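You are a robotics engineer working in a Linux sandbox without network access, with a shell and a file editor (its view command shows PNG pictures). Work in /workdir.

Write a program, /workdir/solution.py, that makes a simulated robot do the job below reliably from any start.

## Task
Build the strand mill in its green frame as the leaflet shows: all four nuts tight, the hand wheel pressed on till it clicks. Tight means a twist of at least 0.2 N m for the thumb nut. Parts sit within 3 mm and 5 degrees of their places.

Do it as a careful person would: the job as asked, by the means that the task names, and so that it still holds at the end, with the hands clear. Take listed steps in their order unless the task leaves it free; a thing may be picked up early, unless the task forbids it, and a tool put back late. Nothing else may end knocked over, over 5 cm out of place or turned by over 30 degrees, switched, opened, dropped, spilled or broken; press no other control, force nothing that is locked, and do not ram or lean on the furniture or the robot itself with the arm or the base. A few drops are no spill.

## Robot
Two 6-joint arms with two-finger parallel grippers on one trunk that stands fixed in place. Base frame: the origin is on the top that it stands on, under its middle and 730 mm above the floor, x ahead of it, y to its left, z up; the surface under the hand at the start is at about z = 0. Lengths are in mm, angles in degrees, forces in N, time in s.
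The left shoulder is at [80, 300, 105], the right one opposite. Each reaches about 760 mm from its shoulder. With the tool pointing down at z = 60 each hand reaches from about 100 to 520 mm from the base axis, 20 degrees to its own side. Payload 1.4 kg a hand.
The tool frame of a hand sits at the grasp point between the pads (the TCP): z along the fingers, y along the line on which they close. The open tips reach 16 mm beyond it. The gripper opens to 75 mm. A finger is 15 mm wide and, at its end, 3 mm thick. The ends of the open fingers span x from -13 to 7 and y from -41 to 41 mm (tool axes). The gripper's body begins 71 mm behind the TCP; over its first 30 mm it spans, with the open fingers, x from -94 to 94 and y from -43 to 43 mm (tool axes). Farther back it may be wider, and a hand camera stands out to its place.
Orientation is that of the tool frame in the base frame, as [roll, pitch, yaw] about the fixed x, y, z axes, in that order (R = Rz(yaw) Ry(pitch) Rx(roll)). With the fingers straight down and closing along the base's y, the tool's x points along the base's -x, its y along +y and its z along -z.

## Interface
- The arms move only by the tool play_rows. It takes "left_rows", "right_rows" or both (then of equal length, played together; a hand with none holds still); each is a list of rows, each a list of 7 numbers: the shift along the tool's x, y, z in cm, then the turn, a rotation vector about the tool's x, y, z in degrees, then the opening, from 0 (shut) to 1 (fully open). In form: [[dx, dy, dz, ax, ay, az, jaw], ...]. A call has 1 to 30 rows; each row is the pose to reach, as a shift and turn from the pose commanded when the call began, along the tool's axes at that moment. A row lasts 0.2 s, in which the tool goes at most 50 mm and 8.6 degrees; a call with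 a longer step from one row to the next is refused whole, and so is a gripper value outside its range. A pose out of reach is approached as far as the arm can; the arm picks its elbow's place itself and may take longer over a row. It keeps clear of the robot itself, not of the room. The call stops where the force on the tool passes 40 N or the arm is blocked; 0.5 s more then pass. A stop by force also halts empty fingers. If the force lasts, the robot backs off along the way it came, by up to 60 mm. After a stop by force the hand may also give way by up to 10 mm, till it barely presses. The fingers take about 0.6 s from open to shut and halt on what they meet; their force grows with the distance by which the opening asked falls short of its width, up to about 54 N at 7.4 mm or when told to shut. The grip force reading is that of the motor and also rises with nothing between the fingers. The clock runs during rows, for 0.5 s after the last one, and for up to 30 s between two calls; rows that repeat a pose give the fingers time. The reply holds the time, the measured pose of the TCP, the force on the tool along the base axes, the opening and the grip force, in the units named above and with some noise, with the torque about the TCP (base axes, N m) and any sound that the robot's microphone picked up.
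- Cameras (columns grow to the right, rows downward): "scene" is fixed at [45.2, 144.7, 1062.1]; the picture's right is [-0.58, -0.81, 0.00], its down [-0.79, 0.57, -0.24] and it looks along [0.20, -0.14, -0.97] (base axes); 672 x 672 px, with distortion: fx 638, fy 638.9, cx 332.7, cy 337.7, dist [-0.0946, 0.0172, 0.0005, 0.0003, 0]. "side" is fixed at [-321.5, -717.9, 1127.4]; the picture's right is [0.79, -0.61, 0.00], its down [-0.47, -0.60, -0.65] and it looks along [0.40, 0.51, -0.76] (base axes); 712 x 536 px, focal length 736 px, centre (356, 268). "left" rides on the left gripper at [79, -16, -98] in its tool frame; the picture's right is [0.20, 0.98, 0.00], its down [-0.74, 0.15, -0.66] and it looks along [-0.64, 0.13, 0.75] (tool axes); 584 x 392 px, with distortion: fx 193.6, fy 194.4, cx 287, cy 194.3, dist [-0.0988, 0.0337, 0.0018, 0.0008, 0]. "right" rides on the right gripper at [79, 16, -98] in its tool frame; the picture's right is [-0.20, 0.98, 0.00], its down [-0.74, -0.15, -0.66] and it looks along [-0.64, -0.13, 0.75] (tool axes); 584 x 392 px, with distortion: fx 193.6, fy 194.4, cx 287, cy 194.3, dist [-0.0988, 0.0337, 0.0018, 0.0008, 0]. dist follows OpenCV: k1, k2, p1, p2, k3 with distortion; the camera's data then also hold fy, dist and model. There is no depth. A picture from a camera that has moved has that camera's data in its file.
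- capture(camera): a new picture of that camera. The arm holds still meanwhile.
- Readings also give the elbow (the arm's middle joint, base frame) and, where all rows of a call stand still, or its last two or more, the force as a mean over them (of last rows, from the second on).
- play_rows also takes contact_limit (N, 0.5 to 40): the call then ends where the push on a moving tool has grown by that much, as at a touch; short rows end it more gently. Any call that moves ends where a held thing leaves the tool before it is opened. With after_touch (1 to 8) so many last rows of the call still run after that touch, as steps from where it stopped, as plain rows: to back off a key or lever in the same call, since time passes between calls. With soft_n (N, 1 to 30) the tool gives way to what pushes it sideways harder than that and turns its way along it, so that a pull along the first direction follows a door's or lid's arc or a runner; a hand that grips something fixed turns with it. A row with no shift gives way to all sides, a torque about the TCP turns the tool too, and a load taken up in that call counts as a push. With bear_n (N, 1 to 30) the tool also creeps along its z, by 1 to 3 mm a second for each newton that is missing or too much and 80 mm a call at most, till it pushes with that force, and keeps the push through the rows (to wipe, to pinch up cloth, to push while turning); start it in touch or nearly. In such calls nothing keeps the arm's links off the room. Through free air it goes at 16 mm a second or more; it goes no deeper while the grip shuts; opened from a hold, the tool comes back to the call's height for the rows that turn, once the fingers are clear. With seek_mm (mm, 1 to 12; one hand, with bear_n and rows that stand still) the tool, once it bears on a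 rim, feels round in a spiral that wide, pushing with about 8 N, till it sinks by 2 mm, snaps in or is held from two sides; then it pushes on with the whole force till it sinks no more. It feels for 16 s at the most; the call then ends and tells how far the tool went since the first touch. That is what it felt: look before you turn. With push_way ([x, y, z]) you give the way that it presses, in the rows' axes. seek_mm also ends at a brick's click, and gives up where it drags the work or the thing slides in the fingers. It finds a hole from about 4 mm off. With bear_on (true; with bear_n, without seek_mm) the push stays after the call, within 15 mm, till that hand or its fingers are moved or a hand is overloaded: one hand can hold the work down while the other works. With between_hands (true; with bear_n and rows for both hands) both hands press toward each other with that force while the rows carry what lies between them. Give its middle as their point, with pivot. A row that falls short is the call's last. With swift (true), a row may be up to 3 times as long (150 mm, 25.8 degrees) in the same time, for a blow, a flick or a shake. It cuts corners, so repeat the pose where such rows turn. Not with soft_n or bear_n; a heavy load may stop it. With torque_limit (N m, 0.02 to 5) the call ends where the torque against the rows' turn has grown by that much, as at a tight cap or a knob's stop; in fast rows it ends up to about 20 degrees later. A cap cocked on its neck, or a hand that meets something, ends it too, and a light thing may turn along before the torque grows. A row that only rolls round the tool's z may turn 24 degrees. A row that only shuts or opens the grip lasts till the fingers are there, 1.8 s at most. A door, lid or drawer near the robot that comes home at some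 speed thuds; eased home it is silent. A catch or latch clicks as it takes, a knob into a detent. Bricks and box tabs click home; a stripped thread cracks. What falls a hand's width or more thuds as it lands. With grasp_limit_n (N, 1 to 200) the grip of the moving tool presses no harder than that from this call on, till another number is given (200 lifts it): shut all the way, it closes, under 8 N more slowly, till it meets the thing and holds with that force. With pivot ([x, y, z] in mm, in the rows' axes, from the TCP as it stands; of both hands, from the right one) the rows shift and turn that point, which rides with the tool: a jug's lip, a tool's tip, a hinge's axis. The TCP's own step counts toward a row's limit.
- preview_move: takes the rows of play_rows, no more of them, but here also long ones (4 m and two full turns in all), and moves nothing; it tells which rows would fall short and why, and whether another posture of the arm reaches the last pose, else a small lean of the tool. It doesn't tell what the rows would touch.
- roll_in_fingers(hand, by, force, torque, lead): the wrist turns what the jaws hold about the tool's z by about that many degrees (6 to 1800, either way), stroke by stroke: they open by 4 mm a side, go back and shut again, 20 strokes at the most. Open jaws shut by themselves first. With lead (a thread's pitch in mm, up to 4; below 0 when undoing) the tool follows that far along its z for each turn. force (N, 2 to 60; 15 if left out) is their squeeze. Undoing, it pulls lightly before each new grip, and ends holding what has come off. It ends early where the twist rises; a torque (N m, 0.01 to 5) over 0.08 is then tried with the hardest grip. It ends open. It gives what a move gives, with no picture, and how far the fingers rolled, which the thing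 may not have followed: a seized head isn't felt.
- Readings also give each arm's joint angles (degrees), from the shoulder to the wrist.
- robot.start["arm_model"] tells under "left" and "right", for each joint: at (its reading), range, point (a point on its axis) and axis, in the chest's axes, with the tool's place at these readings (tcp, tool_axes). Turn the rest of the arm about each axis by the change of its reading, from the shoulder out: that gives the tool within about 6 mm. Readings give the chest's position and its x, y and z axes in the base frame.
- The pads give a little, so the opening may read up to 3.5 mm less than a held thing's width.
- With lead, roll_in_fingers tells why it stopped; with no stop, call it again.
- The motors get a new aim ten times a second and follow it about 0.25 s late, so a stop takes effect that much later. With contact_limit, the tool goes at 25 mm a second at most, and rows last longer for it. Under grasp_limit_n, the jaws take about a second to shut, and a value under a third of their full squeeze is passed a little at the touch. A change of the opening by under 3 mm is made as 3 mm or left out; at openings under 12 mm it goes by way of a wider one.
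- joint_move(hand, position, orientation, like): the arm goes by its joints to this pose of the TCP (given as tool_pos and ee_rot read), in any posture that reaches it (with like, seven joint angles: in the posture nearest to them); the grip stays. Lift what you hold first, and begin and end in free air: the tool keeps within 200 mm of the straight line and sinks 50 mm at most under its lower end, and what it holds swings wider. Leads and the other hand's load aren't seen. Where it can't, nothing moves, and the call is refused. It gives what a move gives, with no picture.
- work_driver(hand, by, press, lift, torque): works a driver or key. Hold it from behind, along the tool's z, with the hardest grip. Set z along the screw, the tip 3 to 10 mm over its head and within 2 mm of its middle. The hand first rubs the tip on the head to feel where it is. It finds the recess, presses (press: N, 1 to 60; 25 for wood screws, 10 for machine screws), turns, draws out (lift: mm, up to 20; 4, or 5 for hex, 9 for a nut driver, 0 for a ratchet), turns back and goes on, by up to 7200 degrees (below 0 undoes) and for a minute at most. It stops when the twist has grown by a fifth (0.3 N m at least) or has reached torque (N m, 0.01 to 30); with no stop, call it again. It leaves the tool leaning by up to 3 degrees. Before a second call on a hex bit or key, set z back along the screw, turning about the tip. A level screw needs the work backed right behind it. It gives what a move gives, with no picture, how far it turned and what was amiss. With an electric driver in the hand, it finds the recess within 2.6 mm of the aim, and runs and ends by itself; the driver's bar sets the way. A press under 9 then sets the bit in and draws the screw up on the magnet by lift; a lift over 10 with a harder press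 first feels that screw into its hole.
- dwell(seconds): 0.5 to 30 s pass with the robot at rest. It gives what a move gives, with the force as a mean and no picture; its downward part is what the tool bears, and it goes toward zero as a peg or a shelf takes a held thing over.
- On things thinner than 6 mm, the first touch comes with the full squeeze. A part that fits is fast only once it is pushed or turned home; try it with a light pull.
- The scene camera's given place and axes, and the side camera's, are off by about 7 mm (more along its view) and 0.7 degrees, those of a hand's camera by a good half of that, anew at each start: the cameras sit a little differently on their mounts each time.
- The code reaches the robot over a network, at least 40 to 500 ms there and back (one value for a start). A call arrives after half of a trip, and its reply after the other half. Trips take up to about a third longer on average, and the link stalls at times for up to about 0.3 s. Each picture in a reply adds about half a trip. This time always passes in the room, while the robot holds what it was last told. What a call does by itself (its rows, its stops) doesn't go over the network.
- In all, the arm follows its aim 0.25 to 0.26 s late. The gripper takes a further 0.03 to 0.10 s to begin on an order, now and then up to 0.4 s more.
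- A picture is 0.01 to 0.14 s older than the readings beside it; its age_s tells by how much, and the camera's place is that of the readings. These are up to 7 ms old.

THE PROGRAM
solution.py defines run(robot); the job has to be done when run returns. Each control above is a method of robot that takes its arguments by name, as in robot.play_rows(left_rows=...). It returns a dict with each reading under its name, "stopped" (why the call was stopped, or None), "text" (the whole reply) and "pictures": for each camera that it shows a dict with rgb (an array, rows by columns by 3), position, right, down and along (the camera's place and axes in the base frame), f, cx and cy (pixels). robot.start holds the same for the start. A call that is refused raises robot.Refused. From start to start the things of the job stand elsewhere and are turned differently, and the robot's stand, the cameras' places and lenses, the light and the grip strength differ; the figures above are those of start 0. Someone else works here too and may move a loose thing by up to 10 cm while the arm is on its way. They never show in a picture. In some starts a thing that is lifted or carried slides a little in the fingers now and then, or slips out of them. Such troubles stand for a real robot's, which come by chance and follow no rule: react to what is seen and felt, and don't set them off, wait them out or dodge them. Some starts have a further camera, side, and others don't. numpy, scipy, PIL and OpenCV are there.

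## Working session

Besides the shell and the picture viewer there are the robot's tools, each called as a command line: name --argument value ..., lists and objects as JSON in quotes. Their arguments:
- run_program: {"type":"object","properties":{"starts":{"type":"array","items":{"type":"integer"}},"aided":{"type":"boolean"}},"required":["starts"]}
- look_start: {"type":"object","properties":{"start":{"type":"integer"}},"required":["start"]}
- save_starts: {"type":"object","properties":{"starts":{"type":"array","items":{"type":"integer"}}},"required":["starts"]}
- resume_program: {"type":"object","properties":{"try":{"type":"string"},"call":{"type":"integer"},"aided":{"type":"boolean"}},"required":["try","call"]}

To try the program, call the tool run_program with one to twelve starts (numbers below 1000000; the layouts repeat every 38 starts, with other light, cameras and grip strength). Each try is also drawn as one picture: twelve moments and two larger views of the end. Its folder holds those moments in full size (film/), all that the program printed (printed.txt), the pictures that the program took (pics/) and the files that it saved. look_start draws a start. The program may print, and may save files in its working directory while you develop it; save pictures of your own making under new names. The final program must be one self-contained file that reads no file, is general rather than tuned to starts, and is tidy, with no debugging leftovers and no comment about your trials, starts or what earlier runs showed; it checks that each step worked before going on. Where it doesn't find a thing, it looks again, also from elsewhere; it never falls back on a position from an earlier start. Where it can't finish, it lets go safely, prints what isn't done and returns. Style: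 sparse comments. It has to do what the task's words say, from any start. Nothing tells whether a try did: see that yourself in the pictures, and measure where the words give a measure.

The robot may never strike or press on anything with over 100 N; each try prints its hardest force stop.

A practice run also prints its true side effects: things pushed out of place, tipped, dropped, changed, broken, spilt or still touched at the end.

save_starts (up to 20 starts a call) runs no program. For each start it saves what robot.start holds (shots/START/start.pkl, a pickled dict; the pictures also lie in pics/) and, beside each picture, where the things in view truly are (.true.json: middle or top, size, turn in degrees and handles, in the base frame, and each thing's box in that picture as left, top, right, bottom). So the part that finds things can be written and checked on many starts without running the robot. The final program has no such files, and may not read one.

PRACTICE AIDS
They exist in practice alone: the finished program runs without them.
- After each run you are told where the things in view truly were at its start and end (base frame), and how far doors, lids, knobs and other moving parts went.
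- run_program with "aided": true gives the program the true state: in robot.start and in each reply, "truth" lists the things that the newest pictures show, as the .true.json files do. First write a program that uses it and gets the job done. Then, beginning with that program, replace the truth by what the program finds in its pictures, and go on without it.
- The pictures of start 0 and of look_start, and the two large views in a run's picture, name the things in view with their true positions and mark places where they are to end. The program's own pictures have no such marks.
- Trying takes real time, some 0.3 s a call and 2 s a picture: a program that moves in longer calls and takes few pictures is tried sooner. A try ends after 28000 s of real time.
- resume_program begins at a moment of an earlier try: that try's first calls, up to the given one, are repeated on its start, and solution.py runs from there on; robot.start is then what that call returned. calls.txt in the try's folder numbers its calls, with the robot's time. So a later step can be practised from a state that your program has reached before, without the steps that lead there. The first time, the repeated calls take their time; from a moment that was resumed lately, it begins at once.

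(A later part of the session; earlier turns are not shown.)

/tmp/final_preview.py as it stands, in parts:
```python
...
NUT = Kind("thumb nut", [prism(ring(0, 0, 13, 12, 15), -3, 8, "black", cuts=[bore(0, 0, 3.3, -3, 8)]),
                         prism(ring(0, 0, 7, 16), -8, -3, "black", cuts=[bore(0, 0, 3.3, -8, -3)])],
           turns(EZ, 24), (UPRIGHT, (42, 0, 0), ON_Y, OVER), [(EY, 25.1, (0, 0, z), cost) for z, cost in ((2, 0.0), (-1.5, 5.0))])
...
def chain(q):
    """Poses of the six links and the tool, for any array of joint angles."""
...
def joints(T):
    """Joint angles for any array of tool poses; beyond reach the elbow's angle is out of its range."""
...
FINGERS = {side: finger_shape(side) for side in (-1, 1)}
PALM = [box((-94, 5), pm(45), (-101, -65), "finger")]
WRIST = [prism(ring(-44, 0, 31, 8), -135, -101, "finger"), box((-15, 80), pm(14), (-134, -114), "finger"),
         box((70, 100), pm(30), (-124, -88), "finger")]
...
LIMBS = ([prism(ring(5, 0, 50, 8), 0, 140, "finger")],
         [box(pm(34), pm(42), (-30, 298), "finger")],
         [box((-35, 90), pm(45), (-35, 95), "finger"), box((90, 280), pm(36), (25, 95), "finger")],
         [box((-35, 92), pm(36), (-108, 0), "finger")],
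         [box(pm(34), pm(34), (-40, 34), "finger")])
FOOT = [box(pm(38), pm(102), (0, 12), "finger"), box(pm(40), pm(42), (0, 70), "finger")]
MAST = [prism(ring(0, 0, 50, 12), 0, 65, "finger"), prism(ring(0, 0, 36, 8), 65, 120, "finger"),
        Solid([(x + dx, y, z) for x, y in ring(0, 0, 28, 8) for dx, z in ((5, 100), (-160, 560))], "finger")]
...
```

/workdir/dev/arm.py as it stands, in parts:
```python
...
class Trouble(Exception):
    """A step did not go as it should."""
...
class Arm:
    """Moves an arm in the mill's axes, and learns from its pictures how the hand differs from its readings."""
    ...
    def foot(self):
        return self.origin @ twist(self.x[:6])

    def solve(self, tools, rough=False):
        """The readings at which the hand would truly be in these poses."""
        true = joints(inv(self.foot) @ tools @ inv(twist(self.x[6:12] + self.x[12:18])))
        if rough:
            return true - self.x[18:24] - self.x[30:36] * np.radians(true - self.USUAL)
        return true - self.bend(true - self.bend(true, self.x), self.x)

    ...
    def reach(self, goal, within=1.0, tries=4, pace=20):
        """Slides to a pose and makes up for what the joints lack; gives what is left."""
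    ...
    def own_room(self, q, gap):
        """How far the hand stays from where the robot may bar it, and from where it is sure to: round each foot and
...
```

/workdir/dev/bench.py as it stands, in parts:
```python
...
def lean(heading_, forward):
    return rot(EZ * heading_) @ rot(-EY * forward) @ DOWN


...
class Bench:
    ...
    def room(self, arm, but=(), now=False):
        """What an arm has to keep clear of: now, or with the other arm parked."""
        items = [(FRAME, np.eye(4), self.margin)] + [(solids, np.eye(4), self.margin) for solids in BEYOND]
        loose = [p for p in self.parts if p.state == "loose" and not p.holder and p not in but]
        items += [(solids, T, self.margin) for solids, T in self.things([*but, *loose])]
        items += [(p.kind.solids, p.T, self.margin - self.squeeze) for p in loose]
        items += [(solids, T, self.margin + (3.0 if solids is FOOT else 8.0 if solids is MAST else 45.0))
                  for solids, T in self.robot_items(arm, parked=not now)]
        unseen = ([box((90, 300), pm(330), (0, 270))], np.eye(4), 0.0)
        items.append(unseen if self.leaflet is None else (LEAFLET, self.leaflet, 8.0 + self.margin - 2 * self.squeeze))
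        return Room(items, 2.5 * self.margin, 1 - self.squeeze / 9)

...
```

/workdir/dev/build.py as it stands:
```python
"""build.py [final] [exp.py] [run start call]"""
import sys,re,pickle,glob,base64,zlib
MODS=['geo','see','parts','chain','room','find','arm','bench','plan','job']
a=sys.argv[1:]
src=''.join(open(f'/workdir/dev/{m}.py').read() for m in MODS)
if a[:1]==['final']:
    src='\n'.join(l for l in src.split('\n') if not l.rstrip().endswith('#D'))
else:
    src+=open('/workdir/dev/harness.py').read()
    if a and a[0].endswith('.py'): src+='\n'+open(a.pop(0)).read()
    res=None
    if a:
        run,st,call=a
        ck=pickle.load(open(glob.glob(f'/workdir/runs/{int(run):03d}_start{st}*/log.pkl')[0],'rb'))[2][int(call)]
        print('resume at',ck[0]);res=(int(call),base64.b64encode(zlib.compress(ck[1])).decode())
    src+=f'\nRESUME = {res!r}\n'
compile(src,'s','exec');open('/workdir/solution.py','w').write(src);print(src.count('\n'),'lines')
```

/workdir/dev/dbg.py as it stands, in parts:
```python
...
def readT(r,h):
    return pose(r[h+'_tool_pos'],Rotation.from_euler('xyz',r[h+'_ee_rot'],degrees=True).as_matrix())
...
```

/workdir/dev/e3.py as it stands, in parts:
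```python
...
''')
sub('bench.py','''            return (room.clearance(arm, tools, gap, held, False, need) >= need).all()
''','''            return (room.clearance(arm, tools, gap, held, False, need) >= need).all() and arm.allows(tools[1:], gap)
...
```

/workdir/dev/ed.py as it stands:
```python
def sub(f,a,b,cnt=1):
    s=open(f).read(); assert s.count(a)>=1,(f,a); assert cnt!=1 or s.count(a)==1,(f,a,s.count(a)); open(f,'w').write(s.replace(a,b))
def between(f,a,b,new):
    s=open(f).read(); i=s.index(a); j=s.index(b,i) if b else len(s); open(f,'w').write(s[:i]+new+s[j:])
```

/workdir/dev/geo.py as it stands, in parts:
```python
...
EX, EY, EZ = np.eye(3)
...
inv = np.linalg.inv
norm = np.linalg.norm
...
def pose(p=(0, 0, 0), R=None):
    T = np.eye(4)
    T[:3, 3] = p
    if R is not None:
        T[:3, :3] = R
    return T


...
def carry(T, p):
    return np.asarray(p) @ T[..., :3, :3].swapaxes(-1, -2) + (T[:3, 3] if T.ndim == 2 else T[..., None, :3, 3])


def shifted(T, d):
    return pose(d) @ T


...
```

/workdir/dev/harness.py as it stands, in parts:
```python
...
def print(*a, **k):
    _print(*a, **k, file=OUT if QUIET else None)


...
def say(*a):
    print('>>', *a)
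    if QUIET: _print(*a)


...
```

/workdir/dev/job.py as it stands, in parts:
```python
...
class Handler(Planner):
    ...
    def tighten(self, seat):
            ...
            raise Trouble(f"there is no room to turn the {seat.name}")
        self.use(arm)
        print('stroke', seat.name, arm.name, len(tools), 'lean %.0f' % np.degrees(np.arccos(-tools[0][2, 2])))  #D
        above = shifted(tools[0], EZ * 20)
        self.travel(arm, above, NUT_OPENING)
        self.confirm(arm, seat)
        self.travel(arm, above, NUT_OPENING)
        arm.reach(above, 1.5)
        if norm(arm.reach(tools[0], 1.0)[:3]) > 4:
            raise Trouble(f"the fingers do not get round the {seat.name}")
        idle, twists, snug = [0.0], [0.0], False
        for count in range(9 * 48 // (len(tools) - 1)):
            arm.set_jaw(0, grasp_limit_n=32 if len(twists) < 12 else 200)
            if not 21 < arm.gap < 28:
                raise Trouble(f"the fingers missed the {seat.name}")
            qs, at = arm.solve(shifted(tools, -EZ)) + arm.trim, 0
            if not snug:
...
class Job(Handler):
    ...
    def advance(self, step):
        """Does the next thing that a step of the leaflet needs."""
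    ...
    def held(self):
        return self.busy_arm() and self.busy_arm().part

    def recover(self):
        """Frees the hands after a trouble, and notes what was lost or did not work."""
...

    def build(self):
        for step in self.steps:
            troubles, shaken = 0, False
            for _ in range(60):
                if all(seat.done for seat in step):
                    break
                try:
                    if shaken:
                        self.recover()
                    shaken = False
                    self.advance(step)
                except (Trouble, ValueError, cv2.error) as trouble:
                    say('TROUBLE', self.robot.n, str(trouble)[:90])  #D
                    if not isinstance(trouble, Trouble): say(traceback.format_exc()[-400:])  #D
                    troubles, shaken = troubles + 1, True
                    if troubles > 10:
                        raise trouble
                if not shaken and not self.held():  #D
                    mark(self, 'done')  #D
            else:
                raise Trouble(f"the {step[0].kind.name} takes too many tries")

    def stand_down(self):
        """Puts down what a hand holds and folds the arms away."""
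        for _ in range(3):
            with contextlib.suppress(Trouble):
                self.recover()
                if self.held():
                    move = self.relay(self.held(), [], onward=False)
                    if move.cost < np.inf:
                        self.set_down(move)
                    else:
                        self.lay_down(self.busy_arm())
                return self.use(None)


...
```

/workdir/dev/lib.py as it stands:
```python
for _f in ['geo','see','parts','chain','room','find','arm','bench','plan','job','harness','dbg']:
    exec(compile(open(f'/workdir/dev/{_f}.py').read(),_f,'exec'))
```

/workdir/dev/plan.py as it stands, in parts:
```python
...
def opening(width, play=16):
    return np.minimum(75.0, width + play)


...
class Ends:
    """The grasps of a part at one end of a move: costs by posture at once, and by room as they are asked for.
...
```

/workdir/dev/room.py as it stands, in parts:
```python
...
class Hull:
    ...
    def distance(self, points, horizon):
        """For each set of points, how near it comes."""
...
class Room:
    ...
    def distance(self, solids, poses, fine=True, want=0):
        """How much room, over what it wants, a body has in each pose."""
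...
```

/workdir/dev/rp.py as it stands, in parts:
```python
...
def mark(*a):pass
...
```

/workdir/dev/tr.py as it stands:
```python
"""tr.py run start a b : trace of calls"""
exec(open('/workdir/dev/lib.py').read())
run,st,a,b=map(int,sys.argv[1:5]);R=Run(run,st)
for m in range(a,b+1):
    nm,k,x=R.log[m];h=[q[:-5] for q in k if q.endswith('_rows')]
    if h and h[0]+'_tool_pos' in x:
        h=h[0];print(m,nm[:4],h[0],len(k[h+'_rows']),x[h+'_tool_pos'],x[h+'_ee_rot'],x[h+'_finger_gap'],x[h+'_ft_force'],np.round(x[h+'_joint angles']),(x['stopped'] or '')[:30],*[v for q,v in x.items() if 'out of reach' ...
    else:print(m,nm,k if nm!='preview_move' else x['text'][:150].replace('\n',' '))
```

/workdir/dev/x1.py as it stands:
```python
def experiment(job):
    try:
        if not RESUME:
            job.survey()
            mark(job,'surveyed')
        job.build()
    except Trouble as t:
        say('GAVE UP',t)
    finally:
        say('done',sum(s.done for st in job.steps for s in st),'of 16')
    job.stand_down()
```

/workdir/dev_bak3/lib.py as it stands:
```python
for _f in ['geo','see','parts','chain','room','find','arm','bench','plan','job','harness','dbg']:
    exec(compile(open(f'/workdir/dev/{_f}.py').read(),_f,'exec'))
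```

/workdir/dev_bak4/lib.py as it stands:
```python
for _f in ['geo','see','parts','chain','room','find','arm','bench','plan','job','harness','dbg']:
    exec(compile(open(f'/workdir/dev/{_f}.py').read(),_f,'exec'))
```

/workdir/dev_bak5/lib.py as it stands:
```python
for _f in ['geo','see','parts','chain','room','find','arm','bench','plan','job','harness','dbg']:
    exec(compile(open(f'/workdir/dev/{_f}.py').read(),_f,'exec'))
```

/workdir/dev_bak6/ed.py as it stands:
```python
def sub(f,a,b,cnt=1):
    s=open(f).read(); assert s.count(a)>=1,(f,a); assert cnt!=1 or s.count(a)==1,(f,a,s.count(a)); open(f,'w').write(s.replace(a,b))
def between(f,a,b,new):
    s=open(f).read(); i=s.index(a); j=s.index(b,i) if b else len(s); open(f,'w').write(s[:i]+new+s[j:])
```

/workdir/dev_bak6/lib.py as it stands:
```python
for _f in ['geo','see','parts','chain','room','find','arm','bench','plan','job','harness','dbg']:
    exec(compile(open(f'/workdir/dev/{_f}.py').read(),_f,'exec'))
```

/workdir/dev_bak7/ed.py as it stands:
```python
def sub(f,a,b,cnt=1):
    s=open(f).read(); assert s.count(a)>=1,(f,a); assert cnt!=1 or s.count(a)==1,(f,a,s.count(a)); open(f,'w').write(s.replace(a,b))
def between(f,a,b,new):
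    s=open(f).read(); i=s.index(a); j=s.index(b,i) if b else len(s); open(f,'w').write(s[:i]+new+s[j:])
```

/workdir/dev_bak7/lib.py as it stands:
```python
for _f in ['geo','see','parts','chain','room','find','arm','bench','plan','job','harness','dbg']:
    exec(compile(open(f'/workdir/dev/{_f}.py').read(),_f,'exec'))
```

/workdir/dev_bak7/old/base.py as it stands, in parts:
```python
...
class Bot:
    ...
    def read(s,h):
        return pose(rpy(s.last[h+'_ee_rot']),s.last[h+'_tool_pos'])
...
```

```bash
cd /workdir/dev && ls -d ../runs/*start25 ../runs/*start63 ../runs/*start101 && cat > n11.py <<'EOF'
exec(open('/workdir/dev/lib.py').read())
R=Run(41,139);job=R.job(782);arm=job.arms[1]
part=[p for p in job.parts if p.kind is NUT and p.state=='loose'][0]
print('nut in foot',carry(inv(arm.foot),part.T[:3,3]),'sq',job.squeeze)
def own4(self,q,gap):
    links, span = chain(q), 2 * abs(self.base[1, 3])
    points = np.array([(0, 1, 7), (0, -1, 7), (78, -20 * self.side, -136), (-29, 0, -67)])
    points = carry(links[..., 6, :, :], points + np.multiply.outer(gap, np.outer((0.5, -0.5, 0, 0), EY)))
    upper = carry(inv(links[..., 1, :, :]), points)
    points[..., 1] = (points[..., 1] + span / 2) % span - span / 2
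    rods = ((upper, EZ * 9, EZ * 264, 11), (points, EZ * 0, EZ * 116, 0), (points, (0, -85, 23), (0, 85, 23), 18))
    return np.array([norm(p - np.clip(p, lo, hi), axis=-1) + thin - (71, 71, 82, 129) for p, lo, hi, thin in rods])
for d in glob.glob('../runs/*start25')+glob.glob('../runs/*start63')+glob.glob('../runs/*start101'):
    r,s=int(d[8:11]),int(d.split('start')[1]);Q=Run(r,s)
    for m,(nm,k,x) in Q.log.items():
        if 'right_rows' in k and k.get('grasp_limit_n')==200 and x['right_tool_pos'][2]<40 and norm(np.array(x['right_tool_pos'][:2])-(119,-216))<40:
            T=readT(x,'right');q=joints(inv(arm.base)@T)
            print(r,s,m,x['right_tool_pos'],x['right_ee_rot'],x['right_finger_gap'],q.round(),own4(arm,q,37.).round().tolist())
print('wanted',(arm.base@chain(arm.solve(pose(part.T[:3,3]+EZ*12,lean(55,15))))[6])[:3,3])
Q=Run(42,139)
aim=None
for m in range(783,799):
    nm,k,x=Q.log[m]
    if nm=='preview_move':print(m,list(k),x['text'][:130])
    else:print(m,nm)
EOF
python3 n11.py
```

```text
../runs/026_start25
../runs/027_start25
../runs/032_start63
../runs/033_start63
../runs/034_start63
../runs/035_start101
nut in foot [51.33 81.44  7.94] sq 6.0
27 25 646 [119.0, -214.2, 20.3] [179.9, -22.8, 171.5] 23.8 [ 23.  -6.  54. -28.  12. -30.] [[86.0, 62.0, 37.0, 7.0], [50.0, 15.0, 49.0, 7.0], [10.0, 1.0, 96.0, 10.0]]
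32 63 598 [120.2, -212.4, 19.4] [179.9, -22.5, 171.9] 23.8 [ 24.  -6.  53. -29.  12. -30.] [[88.0, 64.0, 38.0, 9.0], [52.0, 17.0, 50.0, 9.0], [12.0, 3.0, 96.0, 10.0]]
35 101 606 [119.8, -212.4, 19.4] [179.6, -22.2, -173.8] 23.7 [ 31.  -3.  51. -28.   9. -23.] [[85.0, 64.0, 27.0, 15.0], [49.0, 19.0, 43.0, 16.0], [7.0, 7.0, 94.0, 10.0]]
wanted [ 114.31 -212.27   22.88]
783 ['left_rows'] every row is in reach
784 ['left_rows'] every row is in reach
785 ['left_rows'] every row is in reach
786 play_rows
787 ['left_rows'] every row is in reach
788 ['left_rows'] every row is in reach
789 ['left_rows'] every row is in reach
790 ['left_rows'] every row is in reach
791 ['left_rows'] every row is in reach
792 ['left_rows'] every row is in reach
793 ['right_rows'] every row is in reach
794 ['right_rows'] every row is in reach
795 ['right_rows'] right hand would fall short: row 12, 17, 18, 19, 20, 21, 22, 23, 24 (row 12: the arm would meet the robot's body; short by 4.0 mm 
796 ['right_rows'] every row is in reach
797 ['right_rows'] every row is in reach
798 ['right_rows'] right hand would fall short: row 13, 14, 15, 16, 17, 18, 19, 20, 21, 22, 23, 24 (row 13: the arm would meet the robot's body; shor
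```

```bash
cd /workdir/dev && cat > n12.py <<'EOF'
exec(open('/workdir/dev/lib.py').read())
R=Run(41,139);job=R.job(782)
job.empty=[s for s in job.steps[6] if not s.part]
part=[p for p in job.parts if p.kind is NUT and p.state=='loose'][0]
Arm.allows=lambda *a:True
for arm in job.arms:
    room=job.room(arm,[part])
    e=Ends(arm,room,NUT,part.T)
    ok=np.isfinite(e.costs);T=e.tools[ok];c=e.costs[ok]
    print(arm.name,ok.sum(),arm.x[:6],arm.x[18:24])
    if not ok.any():continue
    gap=opening(25.1,.75*room.play)
    cl=[]
    for z in (1.5,15,32):
        P=shifted(T,EZ*z);links=arm.foot@chain(joints(inv(arm.foot)@P))
        cl.append(np.array([room.distance(s,Q,True,w*room.care) for s,Q,w in [(PALM,P,3),(WRIST,P,6),(FINGERS[1],P@pose(EY*gap/2),0),(FINGERS[-1],P@pose(-EY*gap/2),0)]+[(LIMBS[j],links[:,j],10) for j in (3,2)]]+arm.own_room(arm.solve(P,rough=True),gap)).T)
    cl=np.min(cl,0);q=arm.solve(T)
    tot=np.delete(cl,6,1).min(1)
    for k in np.argsort(-tot)[:6]:print('  %.0f'%c[k],q[k].round(),cl[k].round())
    print()
    for k in np.argsort(-cl[:,6])[:6]:print('  %.0f'%c[k],q[k].round(),cl[k].round())
EOF
python3 n12.py
```

```text
left 51 [26.52  7.74 -2.76 -0.02 -0.89 -0.02] [-0.1   0.41  0.8   3.72  1.25 -1.93]
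  31 [-73.  42.  -9. -64. -50. -54.] [ -9. -14.  -9. -14.  24.  24. -15.   7.]
  30 [-73.  41.  -9. -63. -50. -54.] [-11. -10.  -9. -14.  24.  24. -15.   7.]
  33 [-75.  34.   6. -85. -41. -34.] [ -4. -14. -12. -15.  24.  24. -19.   3.]
  33 [-75.  34.   6. -84. -41. -35.] [ -7. -10. -13. -15.  24.  24. -18.   4.]
  33 [-67.  59. -33. -32. -47.  93.] [ -3. -18. -10. -13.  -2.  24.  -9.  13.]
  34 [-66.  61. -32. -33. -55.  91.] [-18.  -3. -14. -14.  -6.  24.  -8.  14.]

  37 [-64.  72. -36. -32. -77.  84.] [-64. -38. -59. -59. -40.  -3.  -8.  14.]
  36 [-65.  68. -33. -34. -70.  87.] [-51. -21. -46. -46. -19.  13.  -8.  14.]
  38 [-64.  72. -36. -32. -77.  84.] [-61. -34. -56. -56. -36.  -1.  -8.  14.]
  36 [-65.  68. -33. -34. -70.  87.] [-48. -17. -43. -43. -19.  17.  -8.  14.]
  35 [-65.  65. -32. -35. -62.  89.] [-37.  -3. -32. -32.  -8.  23.  -8.  14.]
  35 [-65.  64. -32. -34. -62.  89.] [-33.   0. -28. -28.  -8.  24.  -8.  14.]
right 107 [19.42  9.49 -0.87  0.07 -0.93  0.48] [ 0.27  0.57  0.76  0.39 -0.29  1.  ]
  14 [ 33. -12.  54. -30.   7. -26.] [22. 24.  0.  3. 24. 24.  3.  3.]
  18 [ 23.  -6.  54. -29.  12. -29.] [24. 24.  3. -0. 19. 24.  1.  1.]
  15 [ 33. -11.  55. -31.   7. -26.] [23. 24. -0. -0. 24. 24.  3.  3.]
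  16 [ 31.  -3.  51. -28.   9. -23.] [24. 24. -0.  3. 20. 24.  6.  9.]
  20 [ 20.   3.  51. -27.  14. -25.] [24. 24.  3. -0.  5. 24.  4.  7.]
  16 [ 31.  -2.  51. -29.   9. -23.] [24. 24. -1. -1. 16. 24.  6.  9.]

  18 [ 29.   6.  47. -26.  11. -20.] [24. 24. -1.  3.  2. 24.  7. 15.]
  20 [ 27.  14.  44. -23.  13. -17.] [ 13.  24.  -1.   2. -15.  24.   6.  21.]
  16 [ 31.  -3.  51. -28.   9. -23.] [24. 24. -0.  3. 20. 24.  6.  9.]
  17 [ 29.   7.  48. -27.  11. -20.] [24. 24. -1. -1.  2. 24.  6. 16.]
  19 [ 27.  15.  44. -24.  13. -17.] [  9.  24.  -1.  -1. -15.  24.   6.  21.]
  16 [ 31.  -2.  51. -29.   9. -23.] [24. 24. -1. -1. 16. 24.  6.  9.]
```

```bash
cd /workdir/dev && cat > e4.py <<'EOF'
from ed import *
sub('bench.py','''        items += [(solids, T, self.margin + (3.0 if solids is FOOT else 8.0 if solids is MAST else 45.0))
''','''        items += [(solids, T, self.margin + (3 - 1.5 * self.squeeze if solids is FOOT else 8.0 if solids is MAST else 45.0))
''')
between('job.py','    def build(self):','    def stand_down(','''    def fill(self, step, count):
        """Works on a step till so many of its seats are done."""
        troubles, shaken = 0, False
        for _ in range(50):
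            if sum(seat.done for seat in step) >= count:
                return
            try:
                if shaken:
                    self.recover()
                shaken = False
                self.advance(step)
            except (Trouble, ValueError, cv2.error) as trouble:
                say('TROUBLE', self.robot.n, str(trouble)[:90])  #D
                if not isinstance(trouble, Trouble): say(traceback.format_exc()[-400:])  #D
                troubles, shaken = troubles + 1, True
                if troubles > 12:
                    raise
            if not shaken and not self.held():  #D
                mark(self, 'done')  #D
        raise Trouble(f"the {step[0].kind.name} takes too many tries")

    def build(self):
        for step in self.steps:
            for count in range(1, len(step) + 1):
                self.fill(step, count)

''')
EOF
python3 e4.py; python3 build.py x1.py 41 139 782; cd ../runs/041_start98; awk '/^# 75[0-9]|back right thumb nut right felt|back right thumb nut left felt/{f=1} f' out.txt | cut -c1-200 | head -48; python3 /workdir/dev/tr.py 41 98 772 786 | cut -c1-200
```

```text
resume at done
2502 lines
back right thumb nut right felt [-0.63 -0.23  0.  ] 768
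  press 3.5 lag [-0.27  0.54 -2.03] force [2.5 4.5 6.4] 769
  press 5.5 lag [-0.61  0.77 -0.33] force [-3.6 -5.  -5.1] 770
# 772 done t=1371
stroke back right thumb nut right 19 lean 45
  frame right 0.79 n117 s2.0 True 774 [-0.49  1.23  0.69 -0.01 -0.03 -0.28]
  check back right thumb nut 0.55 a0.84 n55 [0.04 0.01 0.36] 774
>> TROUBLE 783 the fingers do not get round the back right thumb nut
stroke back right thumb nut right 19 lean 45
  frame right 0.80 n118 s1.6 True 786 [ 0.41 -0.44  0.04  0.13  0.1  -0.13]
  check back right thumb nut 0.58 a0.83 n58 [-0.1  -0.17  0.6 ] 786
>> TROUBLE 795 the fingers do not get round the back right thumb nut
stroke back right thumb nut right 19 lean 45
  frame right 0.81 n123 s1.3 True 798 [ 0.01 -0.05  0.66 -0.02  0.   -0.06]
  check back right thumb nut 0.53 a0.77 n53 [-0.05 -0.21  0.62] 798
>> TROUBLE 807 the fingers do not get round the back right thumb nut
stroke back right thumb nut right 19 lean 45
  frame right 0.81 n116 s1.7 True 810 [ 0.12 -0.44 -0.21  0.19  0.05 -0.11]
  check back right thumb nut 0.65 a0.80 n66 [ 0.06 -0.11  0.18] 810
  stroke 0 18 23.6 [-1.  -6.4 -2.5] [0.17 0.08 0.05] [-0.97 -2.01  4.6 ] 821
  frame right 0.71 n53 s2.6 True 822 [ 0.71  1.39 -0.88 -0.27 -0.04  0.08]
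  stroke 1 18 23.6 [-0.5 -4.4  0. ] [-0.06  0.    0.03] [ 0.42 -0.57  4.11] 826
  stroke 2 18 23.5 [-0.8 -4.4 -4.5] [0.03 0.04 0.05] [-1.63 -0.04  2.56] 830
  stroke 3 18 23.5 [ 0.2 -2.3  0.7] [-0.19  0.11  0.05] [-0.45 -0.73  3.9 ] 834
  stroke 4 18 23.4 [-0.8 -3.9 -0.3] [0.12 0.05 0.09] [-1.08 -0.93  4.1 ] 838
  stroke 5 18 23.4 [-0.4 -3.8  0.5] [-0.19  0.17  0.11] [ 0.18 -1.23  4.69] 842
  stroke 6 18 23.4 [-1.7 -4.9  0.4] [0.06 0.02 0.06] [-0.06 -1.    4.49] 846
  stroke 7 18 23.4 [-0.7 -4.6 -2.4] [ 0.12 -0.02  0.08] [-0.27 -0.69  4.66] 850
  stroke 8 18 23.4 [-1.8 -4.6  0. ] [0.05 0.09 0.1 ] [-0.27 -0.88  4.42] 854
  stroke 9 18 23.4 [0.5 0.5 0.2] [ 0.1  -0.02  0.05] [-0.15 -0.69  4.88] 858
  stroke 10 18 23.5 [-0.3 -5.  -0.5] [-0.14 -0.02  0.02] [-1.1  -0.46  1.97] 862
  stroke 11 18 23.5 [-0.7 -4.1 -0.1] [-0.01  0.12  0.13] [-1.13 -0.39  3.12] 866
  stroke 12 18 23.4 [ 0.3 -4.4 -4.8] [ 0.04 -0.05  0.07] [-0.79 -0.23  2.93] 870
  stroke 13 18 23.2 [0.9 1.7 1.4] [0.01 0.09 0.08] [-0.39 -0.76  4.78] 874
  stroke 14 18 23.4 [-1.1 -3.8 -3.7] [ 0.   -0.09  0.07] [-1.26 -0.64  3.31] 878
  stroke 15 18 23.2 [-0.2 -3.9 -3.2] [0.   0.05 0.11] [-0.86  0.04  4.13] 882
!stopped 886 stopped in row 3 (right hand): the torque grew by the amount asked; the commanded pose is now the me
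  stroke 16 1 23.2 [-5.7 -2.3 -3. ] [ 0.13 -0.09 -0.1 ] [ 1.22 -0.29  5.64] 886
  twist 2 23.3 [4.1 1.7 5.1] [-0.14 -0.12  0.12] [-0.77  0.09  5.48] 887
  twist 3 23.3 [3.3 0.6 4.6] [ 0.05 -0.16  0.22] [-0.66 -0.09  5.34] 888
  twist 4 23.4 [3.4 1.9 2.9] [-0.07  0.    0.28] [-1.01 -0.13  5.4 ] 889
  twist 5 23.4 [2.3 1.1 2.7] [-0.08 -0.14  0.4 ] [-0.66 -0.41  5.57] 890
  twist 6 24.3 [3.9 2.7 2.1] [-0.08 -0.06  0.33] [-0.82 -0.37  5.84] 891
  twist 7 24.8 [ 1.1 -0.7  1.9] [0.05 0.12 0.38] [-1.14 -0.49  5.18] 892
  twist 8 24.9 [ 0.1 -1.6  0. ] [ 0.04 -0.09  0.23] [-0.64 -0.14  5.04] 893
  twist 9 24.5 [1.2 1.5 3.6] [0.   0.09 0.12] [-0.73 -1.5   5.07] 894
  twist 10 23.7 [-1.4 -1.  -0.7] [ 0.06 -0.03 -0.02] [-1.53 -1.63  4.98] 895
  twist 11 23.3 [ 0.1 -1.9 -0.1] [-0.08 -0.06  0.31] [-2.26 -1.49  4.84] 896
772 play r 4 [351.1, 78.3, 196.8] [175.0, 33.7, -168.3] 37.8 [-1.8, -4.5, -2.2] [ 56.  31.   0.  51.  69. 109.  38.] 
773 play r 24 [367.9, 74.8, 190.3] [-170.4, 46.7, -53.8] 37.8 [-4.9, -3.3, -3.4] [ 40.  39.   0.  42.  81.  45. -74.] 
774 capture {'camera': 'right'}
775 play r 2 [368.3, 75.2, 189.8] [-170.4, 46.7, -53.8] 37.8 [-5.0, -1.8, -3.4] [ 40.  39.   0.  42.  81.  45. -74.] 
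776 play r 3 [371.8, 77.4, 191.3] [-169.2, 47.0, -52.9] 37.8 [-5.6, -2.5, -3.8] [ 40.  40.   0.  41.  81.  45. -74.] 
777 play r 3 [366.2, 75.4, 190.1] [-170.7, 47.1, -53.7] 37.8 [-5.5, -2.5, -3.7] [ 40.  39.   0.  42.  81.  45. -74.] 
778 play r 2 [366.3, 77.3, 191.2] [-170.1, 47.1, -53.0] 37.8 [-6.2, -3.4, -5.2] [ 40.  40.   0.  42.  81.  45. -75.] 
779 play r 3 [361.6, 73.9, 186.5] [-172.3, 47.1, -54.5] 37.8 [2.3, 2.9, 0.6] [ 40.  39.   0.  43.  81.  45. -75.] 
780 play r 4 [352.9, 67.4, 165.9] [-175.6, 46.8, -56.7] 37.9 [5.0, 3.3, 0.8] [ 41.  36.   0.  53.  77.  45. -75.] 
781 play r 2 [354.2, 67.9, 167.3] [-176.2, 46.7, -57.4] 37.8 [-4.6, -2.9, -2.5] [ 41.  37.   0.  50.  79.  45. -75.] 
782 play r 2 [354.5, 67.5, 164.9] [-176.1, 46.6, -57.5] 37.8 [4.3, 2.3, 1.5] [ 40.  37.   0.  52.  77.  45. -74.] 
783 play r 2 [355.6, 68.7, 168.4] [-175.5, 46.7, -57.1] 37.8 [-4.9, -2.1, -2.5] [ 41.  37.   0.  51.  78.  45. -74.] 
784 play r 4 [362.2, 74.7, 189.4] [-171.5, 46.8, -54.1] 37.8 [-5.3, -2.8, -3.3] [ 41.  39.   0.  43.  81.  45. -74.] 
785 play r 3 [367.6, 77.9, 189.7] [-170.1, 47.0, -53.2] 37.8 [1.5, 2.3, 1.0] [ 40.  40.   0.  42.  81.  45. -74.] 
786 capture {'camera': 'right'}
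```

resume_program --try "runs/041_start139" --call 782 --aided true

```text
start 139: the program ran to its end; ended at 1975 s after 195 calls; force stops 0; side effects: none; picture: runs/043_start139/film.png
truly, at the start (base frame, mm): brass bearing block middle [218.0, 230.0, 13.0], turned 91.0 degrees; black spacer block middle [392.0, 310.0, 16.0], turned 59.0 degrees; brass bearing block middle [382.0, 243.0, 13.0], turned -111.0 degrees; brass bearing block middle [494.0, 355.0, 13.0], turned 31.0 degrees; black spacer block middle [197.0, 174.0, 16.0], turned -4.0 degrees; brass bearing block middle [269.0, 298.0, 13.0], turned -73.0 degrees; steel roller middle [253.0, 434.0, 25.0], turned 0.0 degrees; red rubber roller middle [317.0, 445.0, 25.0], turned 0.0 degrees; clamp bar middle [365.0, -46.0, 18.0], turned -90.0 degrees; clamp bar middle [365.0, -104.0, 18.0], turned -90.0 degrees; blue strand guide middle [335.0, -210.0, 46.0], turned -90.0 degrees; thumb nut middle [409.0, 143.0, 8.0], turned 43.0 degrees; thumb nut middle [458.0, -182.0, 8.0], turned -117.0 degrees; thumb nut middle [121.0, 126.0, 8.0], turned -97.0 degrees; thumb nut middle [119.0, -216.0, 8.0], turned 158.0 degrees; wooden hand wheel middle [423.0, -305.0, 16.0], turned 149.0 degrees
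truly, at the end (base frame, mm): black spacer block middle [335.0, 65.0, 87.0], turned 90.0 degrees; brass bearing block middle [335.0, 65.0, 115.0], turned -90.0 degrees; brass bearing block middle [335.0, 155.0, 58.0], turned 90.0 degrees; black spacer block middle [335.0, 155.0, 87.0], turned 90.0 degrees; brass bearing block middle [335.0, 155.0, 115.0], turned -90.0 degrees; steel roller middle [335.0, 101.0, 71.0], turned 0.0 degrees; red rubber roller middle [335.0, 110.0, 102.0], turned 180.0 degrees; clamp bar middle [335.0, 155.0, 132.0], turned -90.0 degrees; clamp bar middle [335.0, 65.0, 132.0], turned -90.0 degrees; blue strand guide middle [277.0, 110.0, 57.0], turned -90.0 degrees; thumb nut middle [361.0, 155.0, 144.0], turned 66.0 degrees; thumb nut middle [361.0, 65.0, 144.0], turned 178.0 degrees; thumb nut middle [309.0, 155.0, 144.0], turned -138.0 degrees; thumb nut middle [309.0, 65.0, 144.0], turned -73.0 degrees; wooden hand wheel middle [336.0, 31.0, 71.0], turned -180.0 degrees; striped woven band middle [225.0, -835.0, 12.0], turned -90.0 degrees
peck hand wheel [0. 0.] [ 2.32 -0.57] -5.0 930
!sound 945 snap
slid strand guide 960 [ 2.22  0.21 -0.68  0.38 -5.03 -0.24]
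done 16 of 16
calls 977 cpu 8
```

```bash
cd /workdir/dev && python3 - <<'EOF'
from ed import *
sub('job.py','if norm(arm.reach(tools[0], 1.0)[:3]) > 4:','if norm(arm.reach(tools[0], 1.5)[:3]) > 7:')
EOF
cd ../runs/041_start70; awk '/plan thumb nut.*back left/{f=1} f' out.txt | grep -v "^  review\|^  spot\|recognise" | cut -c1-190 | sed -n '5,30p;58,80p'; cd ../041_start80;  awk '/plan thumb nut.*front right/{f=1} f' out.txt | grep -v "^  review\|^  spot\|recognise" | cut -c1-190 | sed -n '5,30p;60,80p'
```

```text
  locate thumb nut 0.94 a0.93 n91 s2.1 True 612 [ 0.05 -0.09  2.18] [ 0.34 -0.38  1.19 -0.01  0.05 -0.04]
  locate thumb nut 0.90 a0.93 n91 s1.1 True 614 [-0.44 -0.01 -0.01] [ 0.08 -0.13  0.42 -0.02  0.03 -0.01]
  locate thumb nut 0.78 a0.94 n88 s0.6 True 616 [-0.25 -0.5   0.44] [ 0.03  0.03  0.2  -0.01  0.01 -0.  ]
  gap 23.8 25.1 55.2
  grip 0.87 n73 s1.1 619 [-0.25  0.2  -0.1  -0.02 -0.05 -0.01] free 0.87 n73 [-0.22  0.27 -0.13 -0.03 -0.09 -0.01]
  frame right 0.82 n94 s1.6 True 624 [-0.2  -0.56  0.23  0.11 -0.1  -0.  ]
  grip 0.86 n73 s0.8 624 [-0.15  0.16  0.27 -0.   -0.03 -0.01] free 0.86 n73 [-0.22  0.2   0.37  0.01 -0.09 -0.02]
  hover 27 -> [ 1.85  0.37  0.41  0.07 -0.29 -0.13]
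  frame right 0.88 n111 s1.4 True 628 [ 0.24  0.3  -0.16 -0.03  0.02  0.03]
  grip 0.85 n73 s0.4 628 [-0.02  0.08  0.04 -0.01 -0.03 -0.  ] free 0.85 n73 [ 0.03  0.1  -0.01 -0.02 -0.04 -0.  ]
  hover 16 -> [-0.01  0.73  0.13  0.44 -0.3   0.17]
  press 12.0 lag [ 1.41 -0.4  -0.88] force [0.7 1.6 1.5] 629
  press 9.5 lag [ 1.44 -1.18 -1.86] force [ 0.9 -0.3  0.5] 630
  press 7.0 lag [ 1.56  0.01 -2.67] force [0.5 0.7 1.4] 631
>> peck back left thumb nut [0. 0.] [-0.44 -0.33] -1.3 631
  press 12.0 lag [ 0.27 -0.57 -1.25] force [0.7 1.  0.7] 633
  press 9.5 lag [ 0.44 -0.3  -2.14] force [1.4 1.7 5.7] 634
  press 7.0 lag [ 0.5  -0.43 -4.18] force [1.6 1.9 8.4] 635
>> peck back left thumb nut [1. 0.] [1.63 0.11] 0.2 635
  press 12.0 lag [ 0.61 -0.46 -0.4 ] force [2.  2.4 1.1] 637
  press 9.5 lag [ 0.43 -0.8  -2.36] force [2.2 2.6 3.8] 638
  press 7.0 lag [ 0.69 -1.04 -4.09] force [0.7 1.7 8.1] 639
>> peck back left thumb nut [ 0.5 -1.5] [ 0.52 -0.9 ] 0.1 639
  press 12.0 lag [ 0.12  0.3  -0.19] force [3.1 0.7 1.8] 641
  press 9.5 lag [-0.39  1.04 -2.34] force [2.2 1.4 5.6] 642
  press 7.0 lag [-0.1   0.82 -4.24] force [1.8 1.1 7.6] 643
  press 7.0 lag [ 1.49 -0.43 -1.45] force [1.3 1.3 0.7] 671
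  press 4.5 lag [ 1.02 -0.36 -1.55] force [0.7 1.  3.7] 672
back left thumb nut right felt [-0.66  0.16  0.  ] 672
  press 3.5 lag [ 0.08 -0.08 -2.31] force [4.2 3.6 5.7] 673
  press 5.5 lag [-0.36 -0.22 -0.93] force [-2.4 -2.1 -2. ] 674
# 676 done t=1108
stroke back left thumb nut right 19 lean 25
  frame right 0.78 n88 s1.0 True 678 [-0.16 -0.16 -0.02  0.04  0.17 -0.02]
  check back left thumb nut 0.48 a0.87 n48 [ 0.17 -0.07  0.63] 678
  stroke 0 18 24.6 [-1.7 -2.5  0.5] [-0.15  0.14  0.02] [-0.37  0.12  3.78] 685
  frame right 0.90 n212 s0.8 True 686 [-0.04 -0.24 -0.16  0.06 -0.03 -0.01]
  stroke 1 18 24.4 [-1.5 -3.5  0.1] [ 0.11 -0.08  0.06] [ 1.39 -0.97  4.58] 690
  stroke 2 18 24.4 [-1.7 -3.7 -0.1] [0.   0.05 0.  ] [ 0.23 -0.34  4.92] 694
  stroke 3 18 24.4 [-2.2 -3.1 -0.3] [ 0.01 -0.03  0.06] [ 0.04 -0.2   4.69] 698
  stroke 4 18 24.1 [-1.6 -3.3  0.8] [0.01 0.05 0.02] [-0.19 -0.62  5.1 ] 702
  stroke 5 18 23.5 [2.8 3.3 3.6] [-0.1   0.11  0.04] [-0.04 -0.76  3.76] 706
  stroke 6 18 23.5 [-2.2 -3.7  0. ] [-0.15  0.01  0.04] [ 0.74 -0.88  3.74] 710
  stroke 7 18 23.5 [-1.6 -2.4 -0.4] [-0.12  0.05  0.01] [ 0.24 -0.8   4.25] 714
  stroke 8 18 23.5 [-2.8 -3.4  0.6] [ 0.17 -0.25  0.02] [ 0.5  -0.38  4.56] 718
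  stroke 9 18 23.5 [-2.  -4.   0.7] [ 0.18 -0.16  0.07] [ 0.89 -0.49  4.19] 722
  stroke 10 18 23.5 [-2.8 -3.3  0.2] [ 0.17 -0.2   0.09] [ 0.6  -0.57  4.13] 726
  stroke 11 18 23.5 [-0.5 -2.   0.6] [-0.2  0.1  0. ] [ 0.54 -0.86  4.9 ] 730
  stroke 12 18 23.5 [-3.4 -3.6  0. ] [ 0.18 -0.24  0.03] [ 0.93 -1.05  4.15] 734
  locate thumb nut 0.89 a0.94 n88 s0.3 True 679 [ 1.46 -1.25  2.93] [-0.02  0.02 -0.07  0.   -0.01  0.  ]
  locate thumb nut 0.87 a0.94 n89 s0.4 True 682 [ 0.37 -0.56  0.17] [-0.03  0.29 -0.06 -0.03  0.02  0.02]
  locate thumb nut 0.81 a0.93 n93 s0.9 True 687 [ 0.2   0.22 -0.09] [ 0.01 -0.01 -0.41  0.07 -0.06 -0.04]
  gap 24.8 25.1 54.6
  grip 0.96 n82 s1.5 690 [-0.41  0.28  0.21 -0.08 -0.05  0.02] free 0.97 n83 [-0.27  0.34  0.01 -0.13 -0.05  0.05]
  frame right 1.07 n159 s1.5 True 694 [ 0.03  0.69 -0.11 -0.12 -0.03 -0.02]
  grip 0.90 n75 s0.5 694 [ 0.09  0.08 -0.04 -0.04 -0.03  0.02] free 0.89 n75 [ 0.17  0.1  -0.14 -0.08 -0.04  0.04]
  hover 27 -> [-0.81  0.79 -1.26 -0.08  0.39  0.21]
  frame right 1.02 n180 s1.2 True 699 [ 0.19  0.28 -0.03 -0.01  0.   -0.07]
  grip 0.82 n69 s0.4 699 [ 0.15  0.06 -0.23 -0.04 -0.02  0.02] free 0.81 n68 [ 0.29  0.1  -0.42 -0.07  0.01  0.04]
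  hover 16 -> [ 0.56 -0.9  -0.77 -0.16 -0.14 -0.18]
  press 12.0 lag [ 0.48  2.34 -0.6 ] force [0.3 3.7 4.5] 700
  press 9.5 lag [ 1.06  3.8  -2.75] force [1.2 2.4 5.3] 701
>> peck front right thumb nut [0. 0.] [-0.68 -1.92] 1.2 701
  press 12.0 lag [-0.52  2.3  -0.49] force [1.7 2.8 1.3] 703
  press 9.5 lag [-0.22  2.05 -2.66] force [1.3 2.2 5.6] 704
>> peck front right thumb nut [0.5 0.5] [0.38 0.67] 1.2 704
  press 12.0 lag [-0.86  2.08 -1.87] force [0.6 2.1 1.5] 706
  press 9.5 lag [-0.52  2.1  -2.75] force [1.  2.8 5.8] 707
>> peck front right thumb nut [-1.5  0. ] [-1.32  0.12] 1.3 707
  press 12.0 lag [-0.36  1.7  -0.42] force [2.4 3.  3.1] 709
  press 9.5 lag [-0.32  1.18 -2.51] force [1.4 3.2 5.9] 710
>> peck front right thumb nut [ 0.5 -1. ] [ 0.46 -0.38] 1.0 710
  press 12.0 lag [-0.07  2.62 -0.54] force [1.8 3.1 4.3] 712
  press 9.5 lag [ 0.08  3.27 -2.51] force [0.9 4.  7.2] 713
>> peck front right thumb nut [-0.5  2. ] [-0.71  1.19] 1.0 713
stroke front right thumb nut right 17 lean 40
  frame right 0.91 n118 s1.2 True 745 [-0.36 -0.28  0.02  0.21  0.1  -0.08]
  check front right thumb nut 0.47 a0.86 n48 [ 0.13 -0.13 -0.2 ] 745
  stroke 0 16 24.8 [-1.6 -6.9 -0.4] [ 0.22 -0.04  0.06] [-1.06  1.13  2.98] 754
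  frame right 0.82 n144 s2.7 True 755 [-0.71 -0.82  0.87  0.18 -0.06  0.06]
  stroke 1 16 24.8 [ 0.3 -4.5  0. ] [0.09 0.07 0.05] [-0.86  0.48  5.93] 759
  stroke 2 16 23.6 [-1.4 -5.4  0.7] [ 0.07 -0.05  0.02] [-0.38  0.48  6.84] 763
  stroke 3 16 24.8 [-0.3 -4.4  0. ] [0.05 0.09 0.04] [-0.36  0.71  6.1 ] 767
  stroke 4 16 24.8 [0.3 3.  4.5] [0.04 0.11 0.01] [-0.53  0.28  5.26] 771
  stroke 5 16 23.6 [ 0.5 -5.8 -0.9] [0.26 0.   0.01] [-0.71  0.95  4.27] 775
  stroke 6 16 24.8 [-1.5 -5.6 -0.9] [0.02 0.08 0.01] [-0.87  0.77  5.72] 779
  stroke 7 16 24.4 [-1.6 -5.1  0.5] [0.04 0.03 0.05] [0.59 0.18 5.98] 783
  stroke 8 16 23.2 [-0.9 -3.8 -0.1] [ 0.02 -0.04  0.02] [0.38 0.46 5.77] 787
  stroke 9 16 24.8 [-1.  -5.1  0.9] [ 0.32 -0.06  0.02] [-0.83  0.75  4.22] 791
  stroke 10 16 24.8 [-1.3 -5.3 -0.1] [0.23 0.01 0.  ] [-0.34  0.67  5.29] 795
  stroke 11 16 23.2 [-1.8 -6.1  0.3] [ 0.44 -0.17  0.09] [-0.03  0.66  6.09] 799
  stroke 12 16 24.8 [-0.5 -4.9  0. ] [0.11 0.02 0.03] [-0.14  0.64  5.77] 803
  stroke 13 16 24.8 [-0.4 -4.2  0.2] [0.03 0.   0.01] [0.07 0.87 5.21] 807
  stroke 14 16 23.2 [-0.4 -2.8  0.4] [-0.03  0.08 -0.01] [-0.76  0.79  5.43] 811
  stroke 15 16 24.8 [-1.4 -4.5 -0.1] [0.1  0.09 0.01] [-0.34  0.71  5.37] 815
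  stroke 16 16 24.4 [-0.8 -4.1 -0.2] [-0.17  0.05 -0.02] [-0.67  0.81  5.56] 819
```

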